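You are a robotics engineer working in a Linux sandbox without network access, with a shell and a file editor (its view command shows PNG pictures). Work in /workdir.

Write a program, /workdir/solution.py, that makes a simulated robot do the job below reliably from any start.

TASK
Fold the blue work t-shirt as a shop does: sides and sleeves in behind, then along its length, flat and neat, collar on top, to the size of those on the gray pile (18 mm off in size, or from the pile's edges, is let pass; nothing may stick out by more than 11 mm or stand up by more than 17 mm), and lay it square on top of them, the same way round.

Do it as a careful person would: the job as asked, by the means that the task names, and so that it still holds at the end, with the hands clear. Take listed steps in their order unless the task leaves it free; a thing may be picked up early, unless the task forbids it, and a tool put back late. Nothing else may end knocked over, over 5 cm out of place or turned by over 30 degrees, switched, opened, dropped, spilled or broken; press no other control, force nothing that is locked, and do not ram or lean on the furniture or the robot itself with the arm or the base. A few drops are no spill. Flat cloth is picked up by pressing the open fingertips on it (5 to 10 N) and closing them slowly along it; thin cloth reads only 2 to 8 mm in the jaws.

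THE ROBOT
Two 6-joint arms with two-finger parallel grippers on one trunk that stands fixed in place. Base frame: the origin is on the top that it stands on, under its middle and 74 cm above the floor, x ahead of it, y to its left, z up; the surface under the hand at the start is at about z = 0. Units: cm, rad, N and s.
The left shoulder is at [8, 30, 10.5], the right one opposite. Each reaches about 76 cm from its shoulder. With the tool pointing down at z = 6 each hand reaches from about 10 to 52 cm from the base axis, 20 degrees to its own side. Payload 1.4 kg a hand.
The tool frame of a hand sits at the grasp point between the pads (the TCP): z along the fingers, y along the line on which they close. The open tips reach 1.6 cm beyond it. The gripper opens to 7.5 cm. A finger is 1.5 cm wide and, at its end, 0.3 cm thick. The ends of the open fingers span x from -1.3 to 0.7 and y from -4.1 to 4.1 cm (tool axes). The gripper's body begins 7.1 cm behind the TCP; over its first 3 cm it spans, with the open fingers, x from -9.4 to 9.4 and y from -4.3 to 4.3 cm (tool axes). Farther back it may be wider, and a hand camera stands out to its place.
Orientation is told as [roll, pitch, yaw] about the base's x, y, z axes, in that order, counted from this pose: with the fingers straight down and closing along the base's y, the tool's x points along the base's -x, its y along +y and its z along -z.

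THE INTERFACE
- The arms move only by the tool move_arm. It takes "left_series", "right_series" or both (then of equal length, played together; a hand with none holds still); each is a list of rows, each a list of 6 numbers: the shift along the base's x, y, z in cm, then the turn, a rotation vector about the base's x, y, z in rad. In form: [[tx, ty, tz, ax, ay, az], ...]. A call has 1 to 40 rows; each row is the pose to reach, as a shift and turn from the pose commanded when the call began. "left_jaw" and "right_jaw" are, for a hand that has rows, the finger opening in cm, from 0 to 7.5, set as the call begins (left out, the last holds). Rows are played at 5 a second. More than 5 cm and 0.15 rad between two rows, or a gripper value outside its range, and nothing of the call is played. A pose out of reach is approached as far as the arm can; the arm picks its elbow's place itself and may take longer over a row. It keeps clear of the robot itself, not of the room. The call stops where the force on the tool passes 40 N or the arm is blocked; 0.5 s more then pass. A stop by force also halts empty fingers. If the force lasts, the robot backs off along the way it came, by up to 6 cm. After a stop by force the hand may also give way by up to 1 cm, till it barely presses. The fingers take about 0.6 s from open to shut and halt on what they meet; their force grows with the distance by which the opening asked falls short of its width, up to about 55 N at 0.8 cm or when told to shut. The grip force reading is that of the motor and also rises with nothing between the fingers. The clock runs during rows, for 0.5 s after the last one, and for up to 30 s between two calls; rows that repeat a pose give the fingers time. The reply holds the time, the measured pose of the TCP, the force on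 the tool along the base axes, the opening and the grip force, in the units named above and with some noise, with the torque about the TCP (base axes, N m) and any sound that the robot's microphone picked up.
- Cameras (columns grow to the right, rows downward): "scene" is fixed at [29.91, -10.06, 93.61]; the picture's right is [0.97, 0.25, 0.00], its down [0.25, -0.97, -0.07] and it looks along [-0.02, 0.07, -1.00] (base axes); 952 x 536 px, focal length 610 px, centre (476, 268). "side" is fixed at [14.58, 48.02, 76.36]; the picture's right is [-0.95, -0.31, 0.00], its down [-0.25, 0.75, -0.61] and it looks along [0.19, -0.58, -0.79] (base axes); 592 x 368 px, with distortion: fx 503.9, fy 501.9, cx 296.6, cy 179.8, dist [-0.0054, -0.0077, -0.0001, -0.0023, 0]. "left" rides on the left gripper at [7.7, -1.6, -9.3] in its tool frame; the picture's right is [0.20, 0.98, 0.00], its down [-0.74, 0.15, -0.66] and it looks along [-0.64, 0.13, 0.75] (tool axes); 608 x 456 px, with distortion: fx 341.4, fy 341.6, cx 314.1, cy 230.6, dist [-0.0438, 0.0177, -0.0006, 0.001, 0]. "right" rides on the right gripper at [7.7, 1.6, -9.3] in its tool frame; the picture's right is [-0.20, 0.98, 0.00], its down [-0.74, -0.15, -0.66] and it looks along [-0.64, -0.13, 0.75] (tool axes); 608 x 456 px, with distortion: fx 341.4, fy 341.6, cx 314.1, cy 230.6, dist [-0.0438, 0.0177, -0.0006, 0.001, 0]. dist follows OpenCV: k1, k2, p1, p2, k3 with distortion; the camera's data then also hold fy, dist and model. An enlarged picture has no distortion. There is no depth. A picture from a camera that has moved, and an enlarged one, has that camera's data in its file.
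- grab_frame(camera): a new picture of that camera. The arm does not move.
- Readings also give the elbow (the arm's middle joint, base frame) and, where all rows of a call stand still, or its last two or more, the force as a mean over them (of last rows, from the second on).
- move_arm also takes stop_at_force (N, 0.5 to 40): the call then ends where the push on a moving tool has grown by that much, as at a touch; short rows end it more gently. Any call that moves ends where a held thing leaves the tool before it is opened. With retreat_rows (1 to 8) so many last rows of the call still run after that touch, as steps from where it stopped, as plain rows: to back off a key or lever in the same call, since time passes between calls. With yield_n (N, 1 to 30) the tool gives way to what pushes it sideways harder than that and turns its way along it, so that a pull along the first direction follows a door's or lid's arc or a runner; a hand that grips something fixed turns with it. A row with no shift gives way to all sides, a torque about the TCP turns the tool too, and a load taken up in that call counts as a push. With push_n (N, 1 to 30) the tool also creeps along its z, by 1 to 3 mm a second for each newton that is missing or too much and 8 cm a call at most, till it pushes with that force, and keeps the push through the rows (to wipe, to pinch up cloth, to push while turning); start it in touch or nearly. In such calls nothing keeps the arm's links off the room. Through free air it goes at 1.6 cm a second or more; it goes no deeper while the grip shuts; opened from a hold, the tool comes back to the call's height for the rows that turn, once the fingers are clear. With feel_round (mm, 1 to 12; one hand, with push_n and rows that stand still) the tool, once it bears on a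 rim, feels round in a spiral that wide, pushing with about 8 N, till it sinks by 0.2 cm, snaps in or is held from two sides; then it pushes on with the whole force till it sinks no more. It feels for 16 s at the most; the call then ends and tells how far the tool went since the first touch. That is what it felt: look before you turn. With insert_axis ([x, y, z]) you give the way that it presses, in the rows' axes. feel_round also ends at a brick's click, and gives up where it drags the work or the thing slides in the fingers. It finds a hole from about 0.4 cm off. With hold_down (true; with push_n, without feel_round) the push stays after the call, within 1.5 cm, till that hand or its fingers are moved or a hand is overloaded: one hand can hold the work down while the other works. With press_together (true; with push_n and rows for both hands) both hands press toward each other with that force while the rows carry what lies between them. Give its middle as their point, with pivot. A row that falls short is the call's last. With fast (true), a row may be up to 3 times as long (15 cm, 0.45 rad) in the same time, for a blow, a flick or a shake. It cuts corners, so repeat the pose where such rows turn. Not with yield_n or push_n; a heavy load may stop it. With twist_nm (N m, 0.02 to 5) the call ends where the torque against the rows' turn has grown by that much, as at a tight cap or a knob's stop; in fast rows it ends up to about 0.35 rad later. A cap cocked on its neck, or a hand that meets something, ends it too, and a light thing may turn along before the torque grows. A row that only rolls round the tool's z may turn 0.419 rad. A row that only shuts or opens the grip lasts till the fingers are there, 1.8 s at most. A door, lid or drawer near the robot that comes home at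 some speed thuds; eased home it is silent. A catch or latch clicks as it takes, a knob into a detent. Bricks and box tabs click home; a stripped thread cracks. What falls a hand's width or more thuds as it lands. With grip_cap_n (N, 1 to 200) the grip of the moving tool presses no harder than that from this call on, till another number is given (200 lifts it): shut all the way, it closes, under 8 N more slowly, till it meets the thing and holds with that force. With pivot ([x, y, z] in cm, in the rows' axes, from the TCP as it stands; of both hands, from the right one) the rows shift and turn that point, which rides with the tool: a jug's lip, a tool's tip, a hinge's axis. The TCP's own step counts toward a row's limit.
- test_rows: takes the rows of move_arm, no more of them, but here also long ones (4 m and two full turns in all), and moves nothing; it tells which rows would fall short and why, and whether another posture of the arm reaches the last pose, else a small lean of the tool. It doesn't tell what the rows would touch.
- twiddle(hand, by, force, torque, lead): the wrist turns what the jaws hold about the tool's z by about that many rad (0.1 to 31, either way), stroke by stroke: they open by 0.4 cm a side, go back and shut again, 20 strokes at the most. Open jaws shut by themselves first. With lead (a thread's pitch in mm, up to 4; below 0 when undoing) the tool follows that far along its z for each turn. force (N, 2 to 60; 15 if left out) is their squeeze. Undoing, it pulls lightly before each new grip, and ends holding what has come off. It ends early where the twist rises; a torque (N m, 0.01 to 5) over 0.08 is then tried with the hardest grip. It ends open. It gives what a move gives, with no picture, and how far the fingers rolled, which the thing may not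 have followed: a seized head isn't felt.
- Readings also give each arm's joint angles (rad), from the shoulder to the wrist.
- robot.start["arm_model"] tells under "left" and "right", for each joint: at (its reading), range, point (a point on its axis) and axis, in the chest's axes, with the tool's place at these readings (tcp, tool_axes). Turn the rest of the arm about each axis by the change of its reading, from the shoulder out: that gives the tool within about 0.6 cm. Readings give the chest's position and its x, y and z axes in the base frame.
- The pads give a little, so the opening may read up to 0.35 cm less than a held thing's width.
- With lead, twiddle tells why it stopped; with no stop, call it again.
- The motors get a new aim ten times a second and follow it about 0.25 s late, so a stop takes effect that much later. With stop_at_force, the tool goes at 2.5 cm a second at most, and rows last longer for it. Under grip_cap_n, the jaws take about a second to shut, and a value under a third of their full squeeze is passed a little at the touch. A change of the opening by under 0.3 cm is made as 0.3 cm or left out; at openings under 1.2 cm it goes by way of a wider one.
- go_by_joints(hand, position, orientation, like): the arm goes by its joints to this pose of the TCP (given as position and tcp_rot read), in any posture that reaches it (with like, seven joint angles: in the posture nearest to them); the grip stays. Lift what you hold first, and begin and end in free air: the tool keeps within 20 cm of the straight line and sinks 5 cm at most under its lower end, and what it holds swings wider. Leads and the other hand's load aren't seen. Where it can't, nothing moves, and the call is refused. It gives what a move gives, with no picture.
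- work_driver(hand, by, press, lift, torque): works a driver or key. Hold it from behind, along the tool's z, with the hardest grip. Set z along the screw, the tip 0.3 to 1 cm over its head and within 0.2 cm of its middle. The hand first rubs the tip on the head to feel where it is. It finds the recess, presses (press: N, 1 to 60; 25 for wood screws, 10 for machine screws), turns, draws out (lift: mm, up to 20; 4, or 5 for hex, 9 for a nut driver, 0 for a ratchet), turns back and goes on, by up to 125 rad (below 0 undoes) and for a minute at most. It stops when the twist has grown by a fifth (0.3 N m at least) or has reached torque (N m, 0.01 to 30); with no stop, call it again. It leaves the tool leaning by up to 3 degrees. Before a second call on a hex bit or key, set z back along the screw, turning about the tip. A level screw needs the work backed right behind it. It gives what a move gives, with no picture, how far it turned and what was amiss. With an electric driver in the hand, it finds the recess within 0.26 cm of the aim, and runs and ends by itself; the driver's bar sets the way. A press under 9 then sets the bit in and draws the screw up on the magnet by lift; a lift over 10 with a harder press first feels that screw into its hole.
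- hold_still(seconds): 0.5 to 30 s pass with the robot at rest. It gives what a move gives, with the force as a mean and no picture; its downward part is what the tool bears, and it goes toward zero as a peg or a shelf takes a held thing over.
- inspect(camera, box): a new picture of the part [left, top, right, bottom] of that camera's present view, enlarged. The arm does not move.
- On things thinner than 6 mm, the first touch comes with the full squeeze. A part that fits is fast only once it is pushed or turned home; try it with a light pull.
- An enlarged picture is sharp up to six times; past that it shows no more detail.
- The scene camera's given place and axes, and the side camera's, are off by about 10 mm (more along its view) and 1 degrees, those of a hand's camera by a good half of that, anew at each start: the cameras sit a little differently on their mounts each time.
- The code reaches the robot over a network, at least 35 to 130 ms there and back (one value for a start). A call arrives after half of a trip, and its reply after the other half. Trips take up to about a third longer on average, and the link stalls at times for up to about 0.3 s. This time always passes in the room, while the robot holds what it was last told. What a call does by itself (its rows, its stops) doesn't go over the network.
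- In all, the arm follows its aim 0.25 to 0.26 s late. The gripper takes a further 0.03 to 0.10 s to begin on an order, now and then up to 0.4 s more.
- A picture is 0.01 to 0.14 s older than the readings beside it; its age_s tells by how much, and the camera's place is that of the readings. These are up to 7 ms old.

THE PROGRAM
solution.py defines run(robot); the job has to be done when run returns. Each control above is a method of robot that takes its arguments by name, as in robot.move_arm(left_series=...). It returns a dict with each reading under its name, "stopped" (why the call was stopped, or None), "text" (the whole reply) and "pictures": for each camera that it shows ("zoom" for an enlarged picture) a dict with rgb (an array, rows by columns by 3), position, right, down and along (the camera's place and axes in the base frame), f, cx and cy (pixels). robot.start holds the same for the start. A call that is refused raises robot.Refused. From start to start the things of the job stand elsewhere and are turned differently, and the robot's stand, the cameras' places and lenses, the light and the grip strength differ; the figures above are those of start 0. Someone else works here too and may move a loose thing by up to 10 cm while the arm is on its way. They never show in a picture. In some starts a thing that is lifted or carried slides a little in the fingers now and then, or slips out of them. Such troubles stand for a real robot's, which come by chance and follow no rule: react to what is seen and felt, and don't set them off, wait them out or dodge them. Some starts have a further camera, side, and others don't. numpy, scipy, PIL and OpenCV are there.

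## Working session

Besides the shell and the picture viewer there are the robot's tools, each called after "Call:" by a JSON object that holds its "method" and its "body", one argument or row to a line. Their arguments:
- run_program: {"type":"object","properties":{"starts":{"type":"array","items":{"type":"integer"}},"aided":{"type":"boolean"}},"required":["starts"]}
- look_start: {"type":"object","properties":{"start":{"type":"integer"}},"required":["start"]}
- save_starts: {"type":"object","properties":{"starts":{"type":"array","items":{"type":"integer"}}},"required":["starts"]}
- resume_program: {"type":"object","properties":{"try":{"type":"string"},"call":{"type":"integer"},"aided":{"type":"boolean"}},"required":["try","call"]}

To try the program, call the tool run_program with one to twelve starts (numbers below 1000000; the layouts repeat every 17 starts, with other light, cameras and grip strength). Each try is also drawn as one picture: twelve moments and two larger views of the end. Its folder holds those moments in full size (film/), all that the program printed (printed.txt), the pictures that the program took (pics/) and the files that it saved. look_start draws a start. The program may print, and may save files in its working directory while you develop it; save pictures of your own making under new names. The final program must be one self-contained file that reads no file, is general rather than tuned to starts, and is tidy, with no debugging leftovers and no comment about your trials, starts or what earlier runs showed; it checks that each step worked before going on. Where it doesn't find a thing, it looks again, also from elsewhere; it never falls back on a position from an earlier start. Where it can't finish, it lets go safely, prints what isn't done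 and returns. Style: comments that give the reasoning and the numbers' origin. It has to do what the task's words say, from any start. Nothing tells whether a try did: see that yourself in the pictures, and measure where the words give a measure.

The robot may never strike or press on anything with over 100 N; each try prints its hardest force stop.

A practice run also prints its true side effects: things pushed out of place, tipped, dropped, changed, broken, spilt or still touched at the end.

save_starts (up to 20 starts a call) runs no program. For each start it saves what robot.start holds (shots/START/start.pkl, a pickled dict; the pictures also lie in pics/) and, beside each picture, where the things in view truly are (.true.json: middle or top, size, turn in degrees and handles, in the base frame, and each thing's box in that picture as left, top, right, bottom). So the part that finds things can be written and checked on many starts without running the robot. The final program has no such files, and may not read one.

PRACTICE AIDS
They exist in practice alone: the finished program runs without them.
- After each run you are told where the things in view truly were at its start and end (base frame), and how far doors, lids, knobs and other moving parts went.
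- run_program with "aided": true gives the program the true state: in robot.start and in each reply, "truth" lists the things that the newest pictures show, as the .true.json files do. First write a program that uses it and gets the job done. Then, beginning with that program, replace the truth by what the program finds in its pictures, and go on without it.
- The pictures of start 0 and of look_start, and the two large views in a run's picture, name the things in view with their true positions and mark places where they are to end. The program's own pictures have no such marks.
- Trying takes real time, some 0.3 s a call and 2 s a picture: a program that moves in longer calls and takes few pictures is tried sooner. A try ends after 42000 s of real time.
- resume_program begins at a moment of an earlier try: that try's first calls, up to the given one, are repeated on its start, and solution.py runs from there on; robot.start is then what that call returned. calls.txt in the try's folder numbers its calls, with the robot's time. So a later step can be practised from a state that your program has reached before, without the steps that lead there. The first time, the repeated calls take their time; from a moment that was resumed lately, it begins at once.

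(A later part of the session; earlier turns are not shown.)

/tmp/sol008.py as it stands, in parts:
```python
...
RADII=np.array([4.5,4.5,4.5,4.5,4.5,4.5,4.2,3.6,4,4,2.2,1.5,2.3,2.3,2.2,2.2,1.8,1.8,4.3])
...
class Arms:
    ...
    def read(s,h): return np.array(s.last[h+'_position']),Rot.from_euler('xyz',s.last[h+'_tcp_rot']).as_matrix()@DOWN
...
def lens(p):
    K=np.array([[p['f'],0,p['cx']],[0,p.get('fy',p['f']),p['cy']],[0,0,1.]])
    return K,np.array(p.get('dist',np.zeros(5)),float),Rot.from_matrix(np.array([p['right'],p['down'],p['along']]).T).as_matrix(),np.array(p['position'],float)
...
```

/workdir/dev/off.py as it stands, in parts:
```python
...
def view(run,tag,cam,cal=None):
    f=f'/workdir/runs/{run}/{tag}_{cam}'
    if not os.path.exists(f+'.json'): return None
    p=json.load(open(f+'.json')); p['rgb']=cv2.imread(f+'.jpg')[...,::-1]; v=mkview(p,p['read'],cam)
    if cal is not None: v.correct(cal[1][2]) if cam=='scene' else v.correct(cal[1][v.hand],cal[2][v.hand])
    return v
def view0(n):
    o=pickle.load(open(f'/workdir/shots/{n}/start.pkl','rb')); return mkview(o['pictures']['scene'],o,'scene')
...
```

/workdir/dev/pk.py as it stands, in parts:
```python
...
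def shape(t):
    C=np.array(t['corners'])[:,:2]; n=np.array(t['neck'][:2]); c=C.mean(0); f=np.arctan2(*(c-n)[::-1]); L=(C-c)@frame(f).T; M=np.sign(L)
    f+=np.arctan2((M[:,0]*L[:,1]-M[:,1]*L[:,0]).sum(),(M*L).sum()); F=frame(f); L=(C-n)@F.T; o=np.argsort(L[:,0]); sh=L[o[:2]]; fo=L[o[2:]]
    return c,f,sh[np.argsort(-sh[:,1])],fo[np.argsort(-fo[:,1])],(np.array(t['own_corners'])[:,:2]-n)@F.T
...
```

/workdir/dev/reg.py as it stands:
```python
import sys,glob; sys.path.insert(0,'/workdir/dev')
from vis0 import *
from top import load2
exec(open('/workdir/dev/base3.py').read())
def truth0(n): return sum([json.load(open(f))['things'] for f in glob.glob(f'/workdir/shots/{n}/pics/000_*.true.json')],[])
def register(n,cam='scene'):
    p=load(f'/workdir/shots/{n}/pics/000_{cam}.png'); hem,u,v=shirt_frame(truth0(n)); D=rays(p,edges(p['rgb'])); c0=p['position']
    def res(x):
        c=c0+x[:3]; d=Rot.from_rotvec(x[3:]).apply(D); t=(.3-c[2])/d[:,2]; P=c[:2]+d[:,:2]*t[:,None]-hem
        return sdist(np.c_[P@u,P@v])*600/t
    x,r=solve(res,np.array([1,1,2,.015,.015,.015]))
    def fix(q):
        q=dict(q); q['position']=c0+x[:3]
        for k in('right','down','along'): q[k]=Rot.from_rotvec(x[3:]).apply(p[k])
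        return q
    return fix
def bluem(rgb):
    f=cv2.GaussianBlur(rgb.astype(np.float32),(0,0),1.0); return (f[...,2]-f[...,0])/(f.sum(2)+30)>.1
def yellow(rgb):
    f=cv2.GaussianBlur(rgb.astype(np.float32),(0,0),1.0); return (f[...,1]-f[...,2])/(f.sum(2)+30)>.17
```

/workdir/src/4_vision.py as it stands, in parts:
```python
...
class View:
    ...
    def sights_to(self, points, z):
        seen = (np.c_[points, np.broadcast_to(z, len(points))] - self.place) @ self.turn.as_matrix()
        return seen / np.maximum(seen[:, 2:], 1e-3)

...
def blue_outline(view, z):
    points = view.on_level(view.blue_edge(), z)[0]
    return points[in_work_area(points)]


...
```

```bash
cd /workdir; cat dev/base4.py; cat dev/mk.py; cat /tmp/mk.py; cat dev/fake.py
```

```text
import time, json, pickle
import numpy as np, cv2
from scipy.linalg import block_diag
from scipy.spatial.transform import Rotation as Rot
DOWN=np.diag([-1.,1,-1])
HANDS=('left','right')
BASE={'left':np.array([6.,30.]),'right':np.array([6.,-30.])}
TIP=1.7
rad=np.radians
np.set_printoptions(suppress=True,precision=2,linewidth=200)
def log(*a):
    with open('log.txt','a') as f: print(*a,file=f)
def unit(a): return np.array([np.cos(a),np.sin(a)])
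def heading(d): return np.arctan2(d[1],d[0])
def wrap(a): return (a+np.pi)%(2*np.pi)-np.pi
ERR={h:np.zeros(6) for h in HANDS}
def tool(s):
    """state x,y,z (finger tips), yaw, a (lean along closing), b (lean along ridge) -> tcp, R"""
    s=np.asarray(s,float)
    (cy,ca,cb),(sy,sa,sb)=np.moveaxis(np.cos(s[...,3:]),-1,0),np.moveaxis(np.sin(s[...,3:]),-1,0)
    ridge=np.stack([cy,sy,0*cy],-1); y=np.stack([-sy*ca,cy*ca,sa],-1); dn=np.stack([-sy*sa,cy*sa,-ca],-1)
    z=dn*cb[...,None]+ridge*sb[...,None]; x=dn*sb[...,None]-ridge*cb[...,None]
    return s[...,:3]-TIP*z,np.stack([x,y,z],-1)
def hidden(h,tip,R,e=None):
    """true = read + shift, turn (base frame)"""
    e=ERR[h] if e is None else e
    out=(tip-np.r_[BASE[h],0])*[1,1,0]; out=out/np.linalg.norm(out,axis=-1,keepdims=True); side=np.cross([0,0,1.],out); z=R[...,2]
    return e[0]*out+e[1]*side+[0,0,e[2]],e[3]*np.cross(z,side)+e[4]*side+e[5]*z
def turned(w,R):
    V=np.swapaxes(R,-1,-2); w=w[...,None,:]; c=np.cross(w,V)
    return np.swapaxes(V+c+.5*np.cross(w,c),-1,-2)
def command(h,s):
    s=np.asarray(s,float); R=tool(s)[1]; d,w=hidden(h,s[...,:3],R); R=turned(-w,R)
    return s[...,:3]-d-TIP*R[...,2],R
BALLS=np.array([[-4.4,0,-16.5],[-4.4,0,-12],[-5.5,0,-8.2],[-2,0,-8.2],[8.6,1.7,-10.4],[3.5,1,-11],[-7.3,3.2,-6.7],[-7.3,-3.2,-6.7],[-3.6,3,-4.2],[-3.6,-3,-4.2],[-.7,2.5,-1],[-.7,-2.5,-1]])
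RADII=np.array([4.5,4.5,4.5,4.5,4.5,4.5,4.2,3.6,4,4,2.2,1.5,2.3,2.3,2.2,2.2,1.8,1.8,4.3])
def arm(h,s,balls=False):
    p,R=command(h,s)
    W=p-R@np.array([4.4,0,16.5])
    dx,dy=W[...,0]-BASE[h][0],W[...,1]-BASE[h][1]; r=np.hypot(dx,dy); c,n=dx/r,dy/r
    def loc(v): return c*v[...,0]+n*v[...,1],c*v[...,1]-n*v[...,0],v[...,2]
    zx,zy,zz=loc(R[...,2]); side=np.arcsin(np.clip(zy,-1,1)); pit=np.arctan2(zx,-zz)
    roll=np.arctan2(loc(R[...,0])[1],loc(R[...,1])[1])
    u=r-2-7.4*np.sin(pit); v=W[...,2]-10.5+7.4*np.cos(pit)
    D=np.hypot(u,v); a,b=26.4,25.22; Dc=np.minimum(D,a+b-1e-6)
    q1=np.arctan2(u,v)-np.arccos(np.clip((a*a+Dc*Dc-b*b)/(2*a*Dc),-1,1))
    q2=np.pi-np.arccos(np.clip((a*a+b*b-Dc*Dc)/(2*a*b),-1,1))+0.2403
    q3=np.pi-pit-q1-q2
    ex=6+c*(2+a*np.sin(q1)+np.minimum(0,-6*np.cos(q1+q2)))
    cam=p[...,2]+R[...,2,:]@BALLS[4]-np.minimum(np.asarray(s)[...,2],6)
    M=np.array([(a+b-D)/10,q1+1.53,3.05-q2,1.535-abs(q3),1.53-abs(side),2.055-abs(roll),(ex+5.5)/20,(r-10)/20,(cam-2.5)/10])
    if balls==2: return M
    if not balls: return M.min(0)
    def at(rr,z): return np.stack([6+c*(2+rr),BASE[h][1]+n*(2+rr),10.5+z],-1)
    E=at(a*np.sin(q1),a*np.cos(q1)); J=at(u,v); E2=at(a*np.sin(q1)-6*np.cos(q1+q2),a*np.cos(q1)+6*np.sin(q1+q2))
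    B=np.concatenate([np.stack([at(.7*a*np.sin(q1),.7*a*np.cos(q1)),E,.75*E2+.25*J,.5*E2+.5*J,.25*E2+.75*J,J],-2),p[...,None,:]+(BALLS*[1,1 if h=='right' else -1,1])@np.swapaxes(R,-1,-2),at(r-2+7.3*np.cos(pit),W[...,2]-10.5+7.3*np.sin(pit))[...,None,:]],-2)
    pole=(np.hypot(B[...,0],B[...,1])-RADII).min(-1)-3
    return np.minimum(M.min(0),pole/20),B
def margin(h,s): return arm(h,s)
def gap(B1,B2):
    d=(B1*B1).sum(-1)[...,:,None]+(B2*B2).sum(-1)[...,None,:]-2*B1@np.swapaxes(B2,-1,-2)
    return (np.sqrt(np.maximum(d,0))-RADII-RADII[:,None]).min((-1,-2))
GA=GB=rad(np.arange(-66,67,6.))
def plan(h,path,first=None,last=None,wa=1.,wb=1.,twist=30.,a0=0.,other=None):
    """path rows x,y,z,yaw -> rows with leans"""
    path=np.asarray(path,float); n=len(path)
    S=np.zeros((n,len(GA),len(GB),6)); S[...,:4]=path[:,None,None,:4]; S[...,4]=GA[:,None]; S[...,5]=GB
    m,B=arm(h,S,True)
    if other is not None: m=np.minimum(m,gap(B,other[:,None,None])/16)
    short=np.maximum(0.05-m,0)
    cost=wa*(S[...,4]-np.reshape(a0,(-1,1,1)))**2+wb*S[...,5]**2+300*short+3*(short>0)
    for i,e in ((0,first),(-1,last)):
        if e is not None:
            for k in (0,1):
                if e[k] is not None: cost[i]+=(3e4 if i==0 else 300)*(S[i,...,4+k]-e[k])**2
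    moves=[(i,j) for i in(-1,0,1) for j in(-1,0,1)]
    acc=cost[0]; back=[]
    for t in range(1,n):
        pad=np.pad(acc,1,constant_values=1e9)
        o=np.array([pad[1+i:1+i+len(GA),1+j:1+j+len(GB)]+0.01*abs(i)+0.01*twist*abs(j) for i,j in moves])
        back.append(o.argmin(0)); acc=o.min(0)+cost[t]
    i,j=np.unravel_index(acc.argmin(),acc.shape); L=[(GA[i],GB[j])]
    for bk in back[::-1]:
        di,dj=moves[bk[i,j]]; i+=di; j+=dj; L.append((GA[i],GB[j]))
    L=np.array(L[::-1])
    if n>2: L[1:-1]=(L[:-2]+2*L[1:-1]+L[2:])/4
    return np.c_[path[:,:4],L]
def lean2(rows,twist=8.):
    """rows (n,2,5) -> states; both arms' leans together"""
    n=len(rows); S=np.concatenate([rows,0*rows[...,:1]],-1); wish=S[...,4:].copy().ravel()
    def short(S):
        M=[arm(h,S[...,i,:],2) for i,h in enumerate(HANDS)]; (m1,B1),(m2,B2)=[arm(h,S[...,i,:],True) for i,h in enumerate(HANDS)]
        M=np.concatenate(M+[[m1,m2,gap(B1,B2)/15]]); return np.moveaxis(.2*np.logaddexp(0,(.04-M)/.02),0,-1)
    w=np.tile([.3,.6,.3,.6],(n,1)); w[0]=[1e4,3,1e4,3]; D=np.diff(np.eye(n),axis=0); Q=np.kron(D.T@D,np.diag([3,3*twist,3,3*twist])); w=w.ravel()
    dS=np.zeros((5,n,2,6)); dS[1:,:,:,4:]=.01*np.eye(4).reshape(4,1,2,2); dS[:,0,:,2]=3
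    for lim in np.geomspace(.25,.01,30):
        r=short(S+dS); J=np.moveaxis((r[1:]-r[0])/.01,0,-1); x=S[...,4:].ravel()
        g=np.einsum('nki,nk->ni',J,r[0]).ravel()+w*(x-wish)+Q@x
        Hs=Q+np.diag(w+.3)+block_diag(*(2*np.swapaxes(J,1,2)@J))
        S[...,4:]-=np.clip(np.linalg.solve(Hs,g),-lim,lim).reshape(n,2,2)
    return S
def plan2(rows,first,**kw):
    """rows (n,2,5): x,y,z,yaw,wished lean"""
    S=[plan(h,rows[:,i],first[i],a0=rows[:,i,4],**kw) for i,h in enumerate(HANDS)]
    for i in (0,1,0):
        B=[arm(h,s,True)[1] for h,s in zip(HANDS,S)]
        if gap(*B).min()>.7: break
        S[i]=plan(HANDS[i],rows[:,i],first[i],a0=rows[:,i,4],other=B[1-i],**kw)
    return np.stack(S,1)
def quality(S):
    (m1,B1),(m2,B2)=[arm(h,S[:,i],True) for i,h in enumerate(HANDS)]; g=gap(B1,B2)
    return f'L {m1.min():.2f}@{m1.argmin()}:{arm("left",S[m1.argmin(),0],2).argmin()} R {m2.min():.2f}@{m2.argmin()}:{arm("right",S[m2.argmin(),1],2).argmin()} gap {g.min():.1f}@{g.argmin()} n {len(S)}'
def line(way,step=2.5,turn=0.085,ease=True):
    """way: (k, hands, 4+) waypoints -> rows, evenly paced, eased at both ends"""
    way=np.asarray(way,float)
    d=np.diff(way,axis=0); seg=np.maximum(np.linalg.norm(d[...,:3],axis=-1)/step,np.linalg.norm(d[...,3:],axis=-1)/turn).max(1)+1e-6
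    s=np.r_[0,np.cumsum(seg)]
    n=int(np.ceil(s[-1]))+(2 if ease else 0); w=np.ones(n)
    if ease and n>=4: w[[0,-1]]=1/3; w[[1,-2]]=2/3
    t=np.r_[0,np.cumsum(w)]/w.sum()*s[-1]
    f=way.reshape(len(way),-1)
    return np.stack([np.interp(t,s,c) for c in f.T],1).reshape((n+1,)+way.shape[1:])
def legal(rows):
    """split rows (n,hands,6) that step too far"""
    p,R=tool(rows); ang=np.arccos(np.clip(((R[1:]*R[:-1]).sum((-1,-2))-1)/2,-1,1))
    k=np.ceil(np.maximum(np.linalg.norm(np.diff(p,axis=0),axis=-1)/4.8,ang/.143).max(1)+1e-9).astype(int)
    out=np.concatenate([np.linspace(a,b,n+1)[1:] for a,b,n in zip(rows[:-1],rows[1:],k)])
    return out if k.max()==1 else legal(np.concatenate([rows[:1],out]))
class Arms:
    def __init__(s,robot):
        s.r=robot; s.last=robot.start
        s.cmd={h:s.state(h) for h in HANDS}; s.sent={h:s.read(h) for h in HANDS}
        s.t0=time.time(); s.n=0; s.truth=robot.start.get('truth')
    def read(s,h): return np.array(s.last[h+'_position']),Rot.from_euler('xyz',s.last[h+'_tcp_rot']).as_matrix()@DOWN
    def state(s,h):
        M=Rot.from_euler('xyz',s.last[h+'_tcp_rot'])
        tip=np.array(s.last[h+'_position'])+TIP*M.apply([0,0,-1]); d,w=hidden(h,tip,M.as_matrix()@DOWN)
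        return np.r_[tip+d,(Rot.from_rotvec(w)*M).as_euler('ZXY')*[1,1,-1]]
    def show(s,tag,hands=HANDS):
        o=s.last
        log(f"[{s.n}] {tag} t={o['t']:.1f} real={time.time()-s.t0:.0f} stopped={o['stopped']}")
        for h in hands:
            x=s.state(h); e=x-s.cmd[h]
            log('    ',h,x[:3],np.degrees(x[3:]).round(),'err',e[:3],np.degrees(wrap(e[3:])).round(1),'F',o[h+'_ft_force'],'w',o[h+'_gripper_width'],'g',o[h+'_grasp_force'])
        extra=[l for l in o['text'].split('\n') if not l.startswith(('left','right','t:','chest'))]
        if extra: log('     TEXT',extra)
    def follow(s,hs,rows,jaw={},tag='',**kw):
        """rows (n,hands,6), the first of which is replaced by the present command"""
        rows=np.array(rows,float); rows[0]=[s.cmd[h] for h in hs]; rows=rows[1:] if kw.get('fast') else legal(rows)
        full=np.stack([rows[:,hs.index(h)] if h in hs else np.tile(s.cmd[h],(len(rows),1)) for h in HANDS],1)
        q=quality(full)
        if ' -' in q: log('   !!',tag,q)
        for i in range(0,len(rows),40):
            a=dict(kw)
            for j,h in enumerate(hs):
                p0,R0=s.sent[h]; p,R=command(h,rows[i:i+40,j]); R=Rot.from_matrix(R).as_matrix(); s.sent[h]=p[-1],R[-1]
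                a[h+'_series']=np.c_[p-p0,Rot.from_matrix(R@R0.T).as_rotvec()].round(5).tolist()
                if h in jaw and i==0: a[h+'_jaw']=jaw[h]
            s.last=s.r.move_arm(**a); s.n+=1
            for j,h in enumerate(hs): s.cmd[h]=rows[i:i+40,j][-1].copy()
            s.show(tag,hs); bad=False
            for h in hs:
                x=s.state(h)
                if s.last['stopped'] or np.linalg.norm((x-s.cmd[h])[:2])>4: log('   !! resync',h); x[3]=s.cmd[h][3]+wrap(x[3]-s.cmd[h][3]); s.cmd[h]=x; s.sent[h]=s.read(h); bad=True
            if bad: break
        return s.last
    def go(s,way,step=4.4,turn=0.135,**kw):
        hs=list(way); k=max(len(v) for v in way.values())
        W=np.array([[s.cmd[h] for h in hs]]+[[way[h][min(i,len(way[h])-1)] for h in hs] for i in range(k)])
        return s.follow(hs,line(W,step,turn,ease=False),**kw)
    def travel(s,goal,z=8,**kw):
        """back along the fingers, up, over, down with leans planned"""
        hs=[h for h in HANDS if h in goal]; W=[]
        for h in hs:
            a,b=s.cmd[h].copy(),np.array(goal[h],float); a1=a.copy()
            if a[2]<z: a1[:3]-=3*tool(a)[1][:,2]
            a2,b2=a1.copy(),b.copy(); a2[2]=max(a1[2],z); b2[2]=max(b[2],z); m=(a2+b2)/2; m[2]=b2[2]; W.append([a,a1,a2,m,b2,b])
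        rows=line(np.swapaxes(W,0,1),4.2,0.09,ease=False)
        full={h:rows[:,hs.index(h)] if h in hs else np.tile(s.cmd[h],(len(rows),1)) for h in HANDS}
        for h in hs:
            o=HANDS[h=='left']; m,B=arm(h,full[h],True); O=arm(o,full[o],True)[1]
            if m.min()<.03 or gap(B,O).min()<1:
                full[h][1:-1]=plan(h,full[h],first=full[h][0,4:],last=full[h][-1,4:],wa=.05,wb=.05,twist=1,other=O)[1:-1]
        s.follow(hs,np.stack([full[h] for h in hs],1),**kw)
    def stay(s,hands,n,**kw):
        return s.follow(list(hands),[[s.cmd[h] for h in hands]]*(n+1),**kw)
    def snap(s,tag,*cams):
        out={}
        for c in cams:
            try: o=s.r.grab_frame(camera=c)
            except s.r.Refused as e: continue
            s.n+=1; out[c]=o['pictures'][c]
            if o.get('truth') and any('blue' in t['name'] for t in o['truth']): s.truth=o['truth']
            for t in o.get('truth') or []:
                if 'gray' in t['name'] and t['centre'][2]>2: s.pile=(t['centre'],t['yaw'])
            if out[c] is not None:
                cv2.imwrite(f'{tag}_{c}.jpg',out[c]['rgb'][...,::-1],[1,95])
                json.dump({**{k:np.asarray(v).tolist() for k,v in out[c].items() if k!='rgb'},'truth':o.get('truth'),'err':ERR.get(c,np.zeros(6)).tolist(),'read':{k:v for k,v in s.last.items() if k.startswith(('left','right'))}},open(f'{tag}_{c}.json','w'))
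        if s.truth and 'scene' in cams: log('  TRUTH',tag,s.n,json.dumps([{k:v for k,v in t.items() if k not in('box','name')} for t in s.truth if 'blue' in t['name']][0])); log('  PILE',getattr(s,'pile',None))
        return out
def blue(truth): return [t for t in truth if 'blue' in t['name']][0]
def shirt_frame(truth):
    c=np.array(blue(truth)['own_corners'])[:,:2]
    hem=(c[0]+c[1])/2; u=(c[0]-c[1]);u/=np.linalg.norm(u); v=np.array([u[1],-u[0]])
    return hem,u,v
def pile_frame(truth):
    t=max([t for t in truth if 'gray' in t['name']],key=lambda t:t['centre'][2])
    a=rad(t['yaw']-90); return np.array(t['centre'][:2]),np.array([np.cos(a),np.sin(a)]),a

from scipy.ndimage import map_coordinates
HALF=np.array([[18.23,0],[18.23,29.5],[22.1,27.9],[28.15,37.6],[27.45,38.6],[17.2,44.7],[12.1,46.7],[6.85,48.65],[5.8,49.8],[4.3,48.75],[2.2,48.3],[0,48.15]])
POLY=np.vstack([HALF,(HALF[:-1]*[-1,1])[::-1]])
def sdist(Q):
    a=POLY; d=np.roll(POLY,-1,0)-a; r=Q[:,None]-a; t=np.clip((r*d).sum(-1)/(d*d).sum(-1),0,1); e=r-t[...,None]*d; n=np.linalg.norm(e,axis=-1); i=n.argmin(1); k=np.arange(len(Q))
    return n[k,i]*np.sign(e[k,i,0]*d[i,1]-e[k,i,1]*d[i,0])
def lens(p):
    K=np.array([[p['f'],0,p['cx']],[0,p.get('fy',p['f']),p['cy']],[0,0,1.]])
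    return K,np.array(p.get('dist',np.zeros(5)),float),Rot.from_matrix(np.array([p['right'],p['down'],p['along']]).T).as_matrix(),np.array(p['position'],float)
def rays(p,E):
    K,D,R,c=lens(p); return np.c_[cv2.undistortPoints(np.asarray(E,float)[:,None],K,D)[:,0],np.ones(len(E))]@R.T
def edges(rgb):
    f=cv2.GaussianBlur(rgb.astype(np.float32),(0,0),1.0); b=(f[...,2]-f[...,0])/(f.sum(2)+30); g=f[...,0]
    m=cv2.morphologyEx((b>0.1).astype(np.uint8),cv2.MORPH_OPEN,np.ones((3,3))); out=[]
    for c in cv2.findContours(m,cv2.RETR_EXTERNAL,cv2.CHAIN_APPROX_NONE)[0]:
        if len(c)<60: continue
        c=c[:,0].astype(float); t=np.roll(c,-4,0)-np.roll(c,4,0); n=np.c_[-t[:,1],t[:,0]]; n/=np.linalg.norm(n,axis=1)[:,None]+1e-9
        c,n=c[::3],n[::3]; k=np.arange(-5,8.1,.5); S=c[:,None]+n[:,None]*k[:,None]
        pr=map_coordinates(g,[S[...,1],S[...,0]],order=1,cval=-1); ok=(pr.min(1)>=0)&(pr[:,-1]>1.8*pr[:,0]+15)
        i=np.diff(pr,axis=1).argmax(1); out+=list((c+n*(k[i]+.25)[:,None])[ok])
    return np.array(out)
def solve(res,sg,scales=(30,30,15,15,8,8,4,4,2,2,2)):
    x=np.zeros(len(sg)); I=np.eye(len(sg))
    for c in scales:
        r=res(x*sg); J=np.stack([(res((x+.01*e)*sg)-r)*100 for e in I],1); w=1/(1+(r/c)**2)**2/c**2/6; w[np.abs(J).max(1)>500]=0
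        x-=np.linalg.solve(J.T@(w[:,None]*J)+I,J.T@(w*r)+x)
    return x*sg,res(x*sg)
def hand_error(h,views,hem,u,v):
    """views: (picture, tcp, R as read)"""
    V=[]
    for p,tcp,R in views:
        D=rays(p,edges(p['rgb'])); V.append((D[D[:,2]/np.linalg.norm(D,axis=1)<-.3],np.array(p['position']),tcp+TIP*R[:,2],R))
    def res(x):
        out=[]
        for D,c,tip,R in V:
            d,w=hidden(h,tip,R,x); r=Rot.from_rotvec(w); c=tip+d+r.apply(c-tip+R@x[6:9]); d=(r*Rot.from_rotvec(R@x[9:])).apply(D); t=(.3-c[2])/d[:,2]; P=c[:2]+d[:,:2]*t[:,None]-hem
            out.append(sdist(np.c_[P@u,P@v])*340/t)
        return np.concatenate(out)
    x,r=solve(res,np.array([.3,.3,.2,.04,.05,.05,.4,.4,.4,.008,.008,.008]))
    return x,(abs(r)<2).mean()
import sys,pickle,json,os
def mk(files,var):
    V={}
    for s,d in var.items():
        k=round(float(json.load(open(f'/workdir/shots/{s}/pics/000_scene.json'))['position'][0]),1); assert k not in V; V[k]=d
    open('/workdir/solution.py','w').write(''.join(open('/workdir/dev/'+f).read() for f in files)+f'VAR={V!r}\n')
    print(list(var))
import sys; sys.path.insert(0,'/workdir/dev'); from mk import mk
P=dict(pats=(5,-5)); N=dict(f=73,mid=(31,-9))
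mk(['base4.py','c7.py','e7.py'],{
0:dict(P,grip=5.5,LQ=14.5,zd=9,**N),
1:dict(h0=16,H=15,grip='F'),
2:dict(h0=19,H=17,zd=7.5,**P),
3:dict(N,h0=19,H=18,sig=3,mid=(32,-9),grip=10.5,LQ=13.5,zd=11),
6:dict(N,h0=19,H=16,sig=4,grip=5.5,LQ=14.5,mid=(32,-9),**P),
7:dict(h0=17,H=15,sig=7,inset=2.8,over=1.),
8:dict(h0=17,H=17,speed=68,grip=2.5,stretch=.6,**P),
10:dict(N,h0=18,H=18,speed=40,grip=8,LQ=14,zd=9.5,over=1.),
11:dict(h0=18,H=14,speed=60,sig=7,open2=5.,mid=(28.3,-4),**P),
14:dict(N,h0=16,H=17,speed=60,grip='F',zd=8,open2=7.,over=1.),
15:dict(N,w=7.8,stretch=.5,zd=7.5,sig=7,**P),
16:dict(h0=18,H=16,sig=7,half=(10.4,10.,10.4),w=8.8,inset=1.8),
})
# dry run of solution.py against a perfect arm with a made-up cloth state: catches crashes, long rows and reach trouble
import sys,pickle,json,os,copy,numpy as np,importlib.util
from scipy.spatial.transform import Rotation as Rot
class Fake:
    class Refused(Exception): pass
    def __init__(s,n):
        s.start=pickle.load(open(f'/workdir/shots/{n}/start.pkl','rb')); s.start['truth']=json.load(open(f'/workdir/shots/{n}/pics/000_scene.true.json'))['things']+json.load(open(f'/workdir/shots/{n}/pics/000_left.true.json'))['things']; s.o=copy.deepcopy(s.start); s.rel=-1
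    def move_arm(s,**a):
        o=s.o; n=0; was=o['left_gripper_width']
        for h in ('left','right'):
            if h+'_series' in a:
                r=np.vstack([np.zeros(6),a[h+'_series']]); n=len(r)-1; assert n<=40
                k=3 if a.get('fast') else 1
                assert np.linalg.norm(np.diff(r[:,:3],axis=0),axis=1).max()<5*k
                Q=Rot.from_rotvec(r[:,3:]); assert (Q[1:]*Q[:-1].inv()).magnitude().max()<.15*k
                o[h+'_position']=list(np.array(o[h+'_position'])+r[-1,:3]); o[h+'_tcp_rot']=list((Q[-1]*Rot.from_euler('xyz',o[h+'_tcp_rot'])).as_euler('xyz'))
                if h+'_jaw' in a: o[h+'_gripper_width']=max(a[h+'_jaw'],.35)
        t=o['truth'][0]; l,r=np.array(o['left_position']),np.array(o['right_position'])
        def put(c,f):
            F=np.array([[np.cos(f),np.sin(f),0],[-np.sin(f),np.cos(f),0]]); s.pk=(c,f); t['corners']=[(c+q@F).tolist() for q in np.array([[11,10],[11,-10],[-10,-12],[-10,12]])]; t['neck']=(c-11*F[0]).tolist()
        if was<.5 and o['left_gripper_width']>1 and s.rel==2:
            s.rel=3; f=(np.arctan2(*(l-r)[1::-1])+np.pi/2)%np.pi; put((l+r)/2-11*np.array([np.cos(f),np.sin(f),0]),f)
        elif s.rel==3 and was<.5 and o['left_gripper_width']>1: s.rel=4
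        elif s.rel==3 and was<.5 and 'left_series' in a: # trailer
            R=np.vstack([np.zeros(6),a['left_series']])[:,:3]; G=(l-R[-1]+R)@[1,1j,0]; c,f=s.pk; gb=(G[0]-c@[1,1j,0])/np.exp(1j*f)
            for d in np.diff(G): f+=(d/np.exp(1j*f)/gb*abs(gb)).imag/17
            z=G[-1]-gb*np.exp(1j*f); put(np.array([z.real,z.imag,1]),f)
        if was<.5 and o['left_gripper_width']>1 and s.rel<0: s.rel=0
        elif was<.5 and o['left_gripper_width']>1 and s.rel<2:
            s.rel+=1; t=o['truth'][0]
            l,r=np.array(o['left_position']),np.array(o['right_position']); v=(r-l)/np.linalg.norm(r-l); u=np.array([-v[1],v[0],0])
            sg=np.sign((r-np.array(t['neck']))@u); hem=l-2*v-sg*9.5*u
            t['own_corners']=[(hem+x*u+y*v).tolist() for x,y in((18.23,0),(-18.23,0),(-27.5,38.65),(27.5,38.65))]; t['neck']=(hem+48.2*v).tolist(); t['corners']=t['own_corners']
        o['t']+=n*.2+.6; return dict(o)
    def grab_frame(s,camera): s.o['t']+=.13; return dict(s.o,pictures={camera:None})
for n in sys.argv[1:]:
    os.makedirs(f'/tmp/f{n}',exist_ok=True); os.chdir(f'/tmp/f{n}'); open('log.txt','w')
    sp=importlib.util.spec_from_file_location('sol','/workdir/solution.py'); m=importlib.util.module_from_spec(sp); sp.loader.exec_module(m)
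    import time; t=time.process_time(); f=Fake(n); m.run(f); print(n,'t',round(f.o['t']),'cpu',round(time.process_time()-t,1),*['\n    '+l.strip() for l in open('log.txt') if '!!' in l or l.startswith(('STATE 0','flip'))])
```

```bash
cd /workdir; ls runs/008_start1 | head -150 | tr '\n' ' '; cat dev/top2.py; cat dev/mont.py; cat dev/pk.py; grep -E "STATE|DRAG|flip" runs/008_start1/log.txt
```

```text
a0_left.jpg a0_left.json a0_right.jpg a0_right.json a1_left.jpg a1_left.json a1_right.jpg a1_right.json a2_scene.jpg a2_scene.json a3_scene.jpg a3_scene.json a9_scene.jpg a9_scene.json a9_side.jpg a9_side.json b0_left.jpg b0_left.json b0_right.jpg b0_right.json b1_left.jpg b1_left.json b1_right.jpg b1_right.json b2_scene.jpg b2_scene.json b3_scene.jpg b3_scene.json b4_scene.jpg b4_scene.json b9_scene.jpg b9_scene.json b9_side.jpg b9_side.json c0_left.jpg c0_left.json c0_right.jpg c0_right.json c1_left.jpg c1_left.json c1_right.jpg c1_right.json c2_left.jpg c2_left.json c2_right.jpg c2_right.json c2_scene.jpg c2_scene.json c2_side.jpg c2_side.json c3_left.jpg c3_left.json c3_right.jpg c3_right.json c3_scene.jpg c3_scene.json c3_side.jpg c3_side.json c4_left.jpg c4_left.json c4_right.jpg c4_right.json c4_scene.jpg c4_scene.json c4_side.jpg c4_side.json c9_left.jpg c9_left.json c9_scene.jpg c9_scene.json c9_side.jpg c9_side.json calls.txt d0_left.jpg d0_left.json d1_left.jpg d1_left.json d2_left.jpg d2_left.json d2_right.jpg d2_right.json d2_scene.jpg d2_scene.json d2_side.jpg d2_side.json d3_left.jpg d3_left.json d3_right.jpg d3_right.json d3_scene.jpg d3_scene.json d3_side.jpg d3_side.json d4_left.jpg d4_left.json d4_right.jpg d4_right.json d4_scene.jpg d4_scene.json d4_side.jpg d4_side.json d5_left.jpg d5_left.json d5_right.jpg d5_right.json d5_scene.jpg d5_scene.json d5_side.jpg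 d5_side.json d6_left.jpg d6_left.json d6_right.jpg d6_right.json d6_scene.jpg d6_scene.json d6_side.jpg d6_side.json d7_left.jpg d7_left.json d7_right.jpg d7_right.json d7_scene.jpg d7_scene.json d7_side.jpg d7_side.json e0_left.jpg e0_left.json e0_right.jpg e0_right.json e0_scene.jpg e0_scene.json e0_side.jpg e0_side.json e1_left.jpg e1_left.json e1_right.jpg e1_right.json e1_scene.jpg e1_scene.json e1_side.jpg e1_side.json f0_left.jpg f0_left.json f0_scene.jpg f0_scene.json f0_side.jpg f0_side.json f0a_left.jpg f0a_left.json film # top2.py out cols scale hx hy z files... : registered scene views centred on the blue shirt (up = +x, left = +y)
import sys,re; sys.path.insert(0,'/workdir/dev')
from reg import *
if __name__=='__main__':
    out,cols,s=sys.argv[1],int(sys.argv[2]),float(sys.argv[3]); hx,hy,z=map(float,sys.argv[4:7]); ims=[]; F={}
    for f in sys.argv[7:]:
        n=re.search(r'start(\d+)',f)[1]; cam=f[:-4].split('_')[-1]
        if (n,cam) not in F: F[n,cam]=register(n,cam)
        p=F[n,cam](load2(f)); t=blue(list(p['truth'])); c=np.array(t['centre'][:2])
        im=ortho(p,c,np.array([0,-1.]),np.array([1.,0]),(-hy,hy),(-hx,hx),s=s,z=z); im=(255*(im/255.)**.7).astype(np.uint8)
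        for q in t['corners']+[t['neck']]: cv2.circle(im,(int((hy-(q[1]-c[1]))*s),int((hx-(q[0]-c[0]))*s)),2,(255,0,0),-1)
        cv2.putText(im,'/'.join(f.split('/')[-2:])[9:-10]+' '+str(t['top_z']),(3,14),0,.45,(255,0,0),1); ims.append(im)
    while len(ims)%cols: ims.append(0*ims[0])
    Image.fromarray(np.vstack([np.hstack(ims[i:i+cols]) for i in range(0,len(ims),cols)])).save(out)
import sys,glob
from PIL import Image, ImageDraw
# usage: mont.py out cols width files...
out,cols,w=sys.argv[1],int(sys.argv[2]),int(sys.argv[3]); fs=sys.argv[4:]
ims=[Image.open(f).convert('RGB') for f in fs]
ims=[i.resize((w,int(i.height*w/i.width)),Image.LANCZOS) for i in ims]
rows=[ims[i:i+cols] for i in range(0,len(ims),cols)]
M=Image.new('RGB',(w*cols,sum(max(i.height for i in r) for r in rows)));y=0;k=0
for r in rows:
    for j,i in enumerate(r):
        ImageDraw.Draw(i).text((3,3),'/'.join(fs[k].split('/')[-2:])[4:-4],fill=(255,0,0));k+=1
        M.paste(i,(j*w,y))
    y+=max(i.height for i in r)
M.save(out)
# pk.py RUN N... : package shape per stage, in the package's own frame
import re,sys,json,numpy as np
np.set_printoptions(suppress=True,precision=1,linewidth=200)
def unit(a): return np.array([np.cos(a),np.sin(a)])
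def frame(a): return np.array([unit(a),unit(a+np.pi/2)])
def shape(t):
    C=np.array(t['corners'])[:,:2]; n=np.array(t['neck'][:2]); c=C.mean(0); f=np.arctan2(*(c-n)[::-1]); L=(C-c)@frame(f).T; M=np.sign(L)
    f+=np.arctan2((M[:,0]*L[:,1]-M[:,1]*L[:,0]).sum(),(M*L).sum()); F=frame(f); L=(C-n)@F.T; o=np.argsort(L[:,0]); sh=L[o[:2]]; fo=L[o[2:]]
    return c,f,sh[np.argsort(-sh[:,1])],fo[np.argsort(-fo[:,1])],(np.array(t['own_corners'])[:,:2]-n)@F.T
if __name__=='__main__':
  for n in sys.argv[3:]:
    for l in open(f'/workdir/runs/{sys.argv[1]}_start{n}/log.txt'):
        m=re.match(r'  TRUTH (\w+) \d+ (.*)',l)
        if m and re.match(sys.argv[2],m[1]):
            t=json.loads(m[2]); c,f,sh,fo,O=shape(t)
            print(n,m[1],c,round(np.degrees(f)),'sh',*sh,'fold',*fo,'hem',O[1],O[0],'sl %.1f'%(O[3,1]-O[2,1]),'top',t['top_z'])
flip [[0.0, 0.0], [-2.0, 2.0], [-16.0, 2.0], [-17.0, 8.0], [-20.0, 13.0], [-22.0, 16.0], [-22.0, 16.0], [-10.0, 15.0], [13.0, 15.0], [18.0, 12.0]] tent [ 30.91 -25.03] end [25.9 19. ]
DRAG 0 c [-27.81 -25.32] f 79.2 gb [8.47 7.25]
DRAG 1 c [-17.46 -15.99] f 15.7 gb [8.81 7.1 ]
DRAG 2 c [-7.65 -7.32] f 11.8 gb [7.54 6.11]
DRAG 3 c [-4.78 -4.01] f 5.8 gb [8.9  6.16]
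DRAG 4 c [-2.61 -2.34] f 7.2 gb [9.14 7.59]
DRAG 5 c [-0.73  0.01] f -2.3 gb [9.33 7.61]
STATE 0 [ 0.09 -0.26] -5.4 [[10.9, -11.7], [12.5, 9.2], [-8.6, 11.2], [-11.6, -10.1]] top 7.3 pile [43.7 41.5] 19.0
STATE 1 [ 0.23 -0.23] -5.1 [[11.4, -11.5], [12.6, 9.2], [-8.6, 11.2], [-11.6, -10.1]] top 7.7 pile [43.7 41.5] 19.0
STATE pushed [ 0.23 -0.23] -5.1 [[11.4, -11.5], [12.6, 9.2], [-8.6, 11.2], [-11.6, -10.1]] top 7.7 pile [43.7 41.5] 19.0
```

```bash
cd /workdir; python3 dev/mont.py /tmp/m.png 3 640 runs/008_start1/{w,a9,b9,c2,c3,c9,d3,d6,e0}_scene.jpg runs/008_start1/{d6,e0,e1}_left.jpg
```

```text
(no output)
```

View /tmp/m.png

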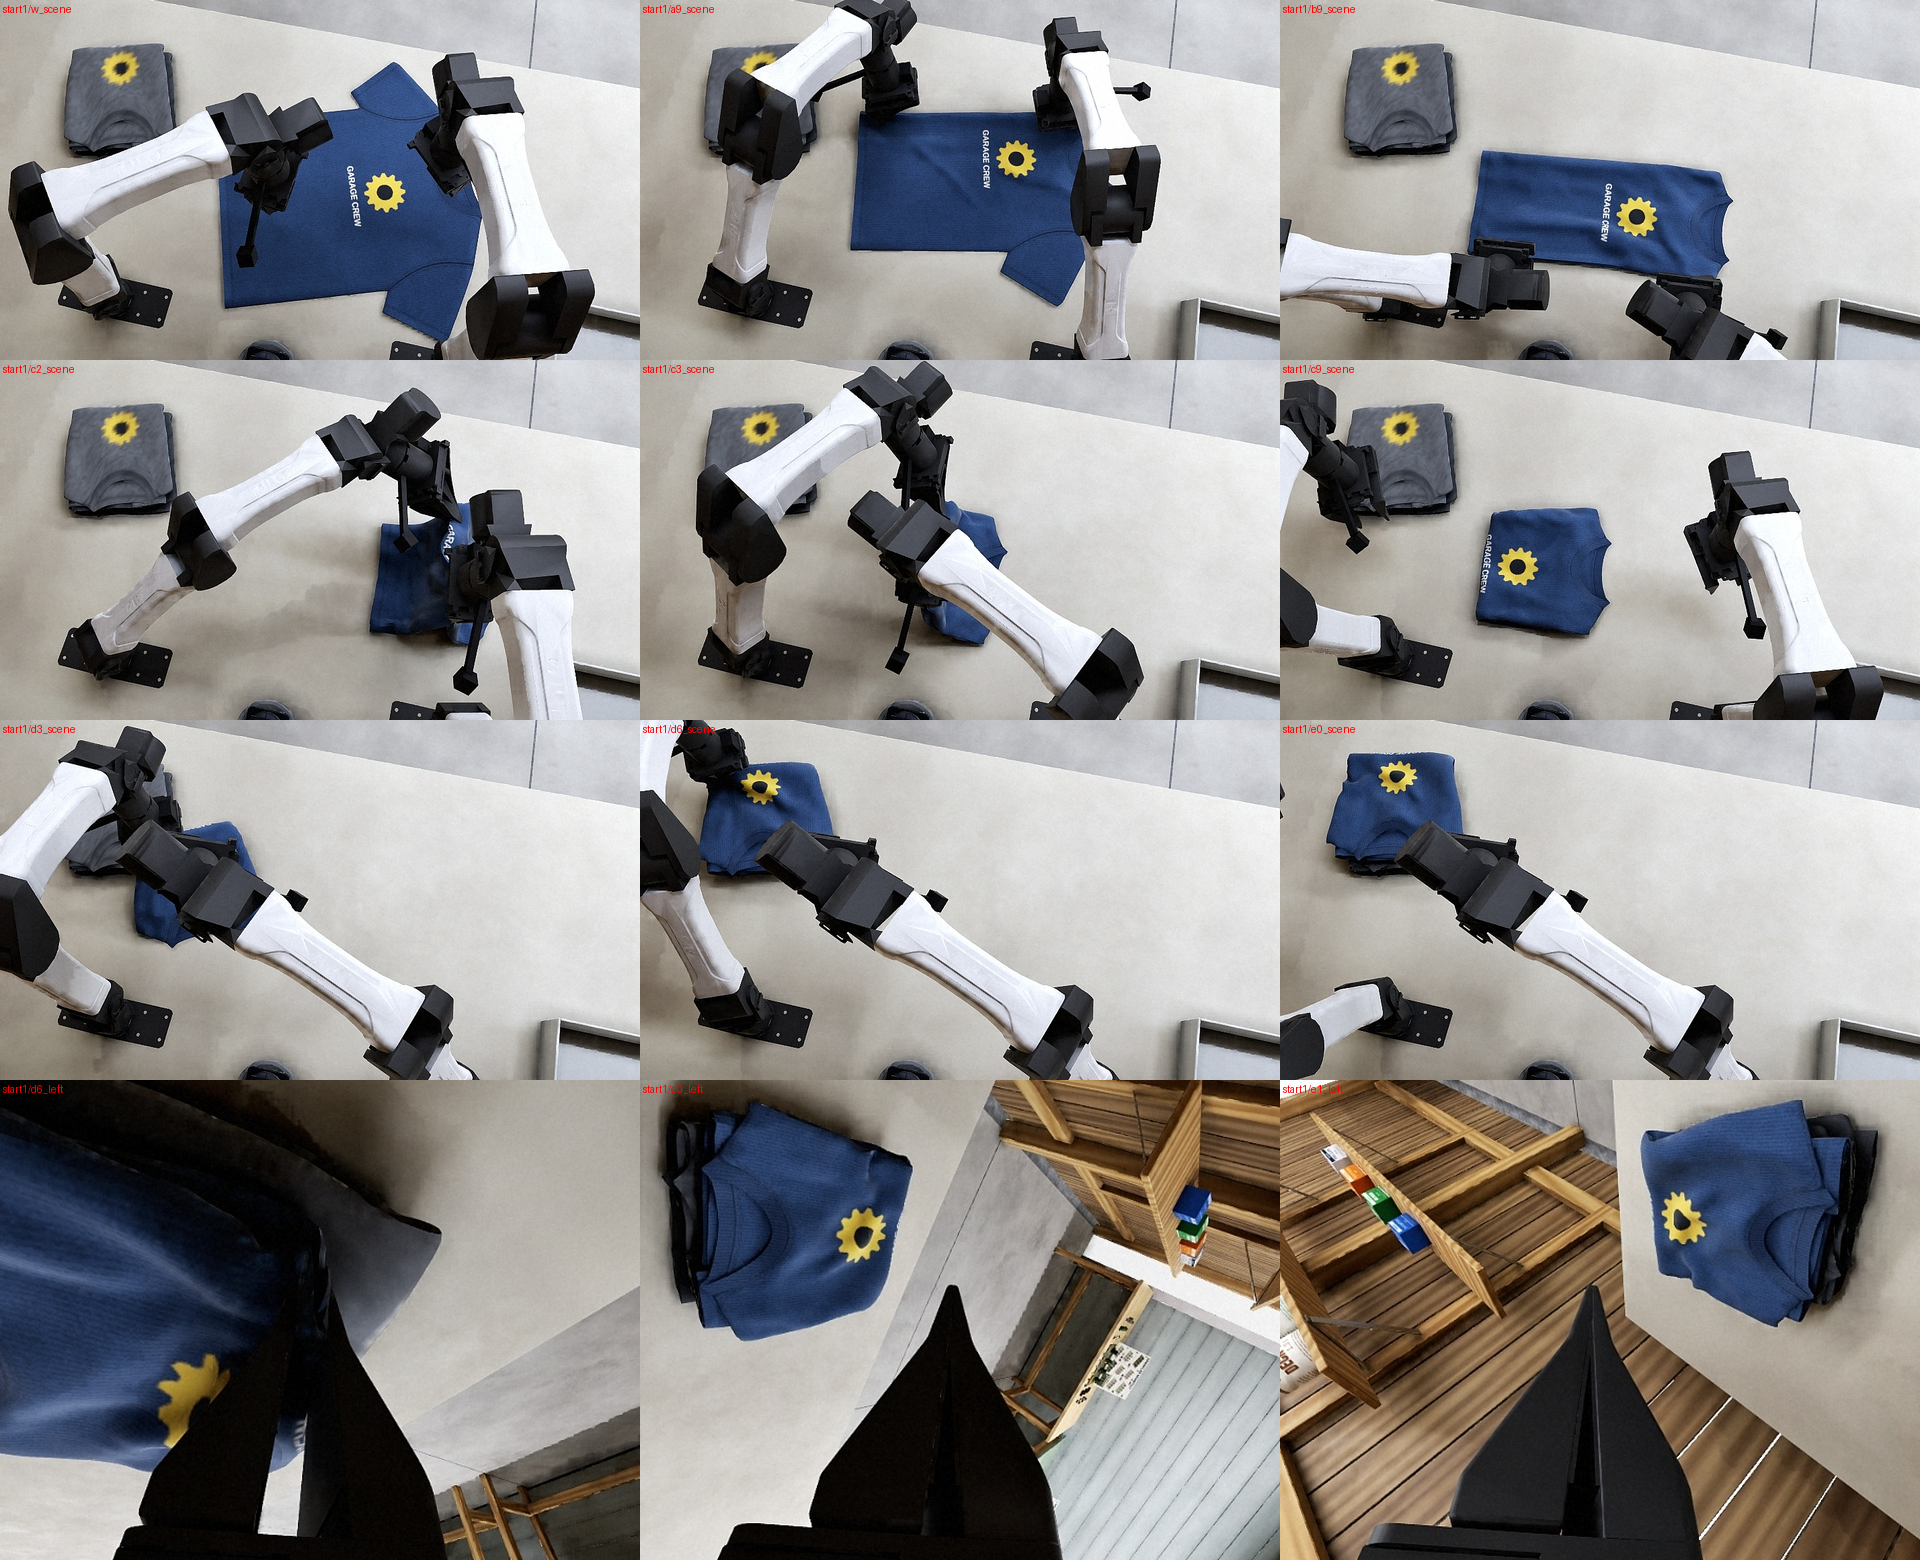

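```bash
cd /workdir; cat >> dev/off.py <<'EOF'
def pix(v,P,z):
    s=v.sights_to(np.asarray(P,float).reshape(-1,2),z); s=np.c_[np.clip(s[:,:2],-1.5,1.5),np.ones(len(s))]
    return cv2.projectPoints(s,np.zeros(3),np.zeros(3),v.lens,v.distortion)[0][:,0] if len(s) else np.zeros((0,2))
def canvas(v): return np.ascontiguousarray((255*(v.rgb[...,::-1]/255.)**.7).astype(np.uint8))
def dots(im,v,P,z,c,r=1):
    for q in pix(v,P,z): cv2.circle(im,(int(round(q[0])),int(round(q[1]))),r,c,-1)
def poly(im,v,P,z,c):
    P=np.asarray(P,float); P=np.vstack([np.linspace(a,b,6) for a,b in zip(P,np.roll(P,-1,0))]); cv2.polylines(im,[np.round(pix(v,P,z)*4).astype(np.int32)],True,c,1,cv2.LINE_AA,2)
def sheet(ims,cols,w,out='/tmp/m.png'):
    ims=[cv2.resize(i,(w,int(i.shape[0]*w/i.shape[1])),interpolation=cv2.INTER_AREA) for i in ims]; h=max(i.shape[0] for i in ims); ims=[np.pad(i,((0,h-i.shape[0]),(0,0),(0,0))) for i in ims]
    while len(ims)%cols: ims.append(0*ims[0])
    cv2.imwrite(out,np.vstack([np.hstack(ims[i:i+cols]) for i in range(0,len(ims),cols)]))
EOF
cat > /tmp/t2.py <<'EOF'
exec(open('/workdir/dev/off.py').read())
ims=[]
for v in (view0(6),view0(9),view('008_start6','w','scene'),view('008_start1','w','scene')):
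    im=canvas(v); dots(im,v,blue_outline(v,.3),.3,(0,0,255)); ims.append(im)
    for B in v.balls:
        for b,r in zip(B,RADII):
            q=pix(v,b[:2],b[2])[0]; cv2.circle(im,(int(q[0]),int(q[1])),int((r+1)*v.lens[0,0]/(v.place[2]-b[2])),(0,200,0),1)
sheet(ims,2,900)
EOF
timeout 100 python3 /tmp/t2.py
```

```text
(no output)
```

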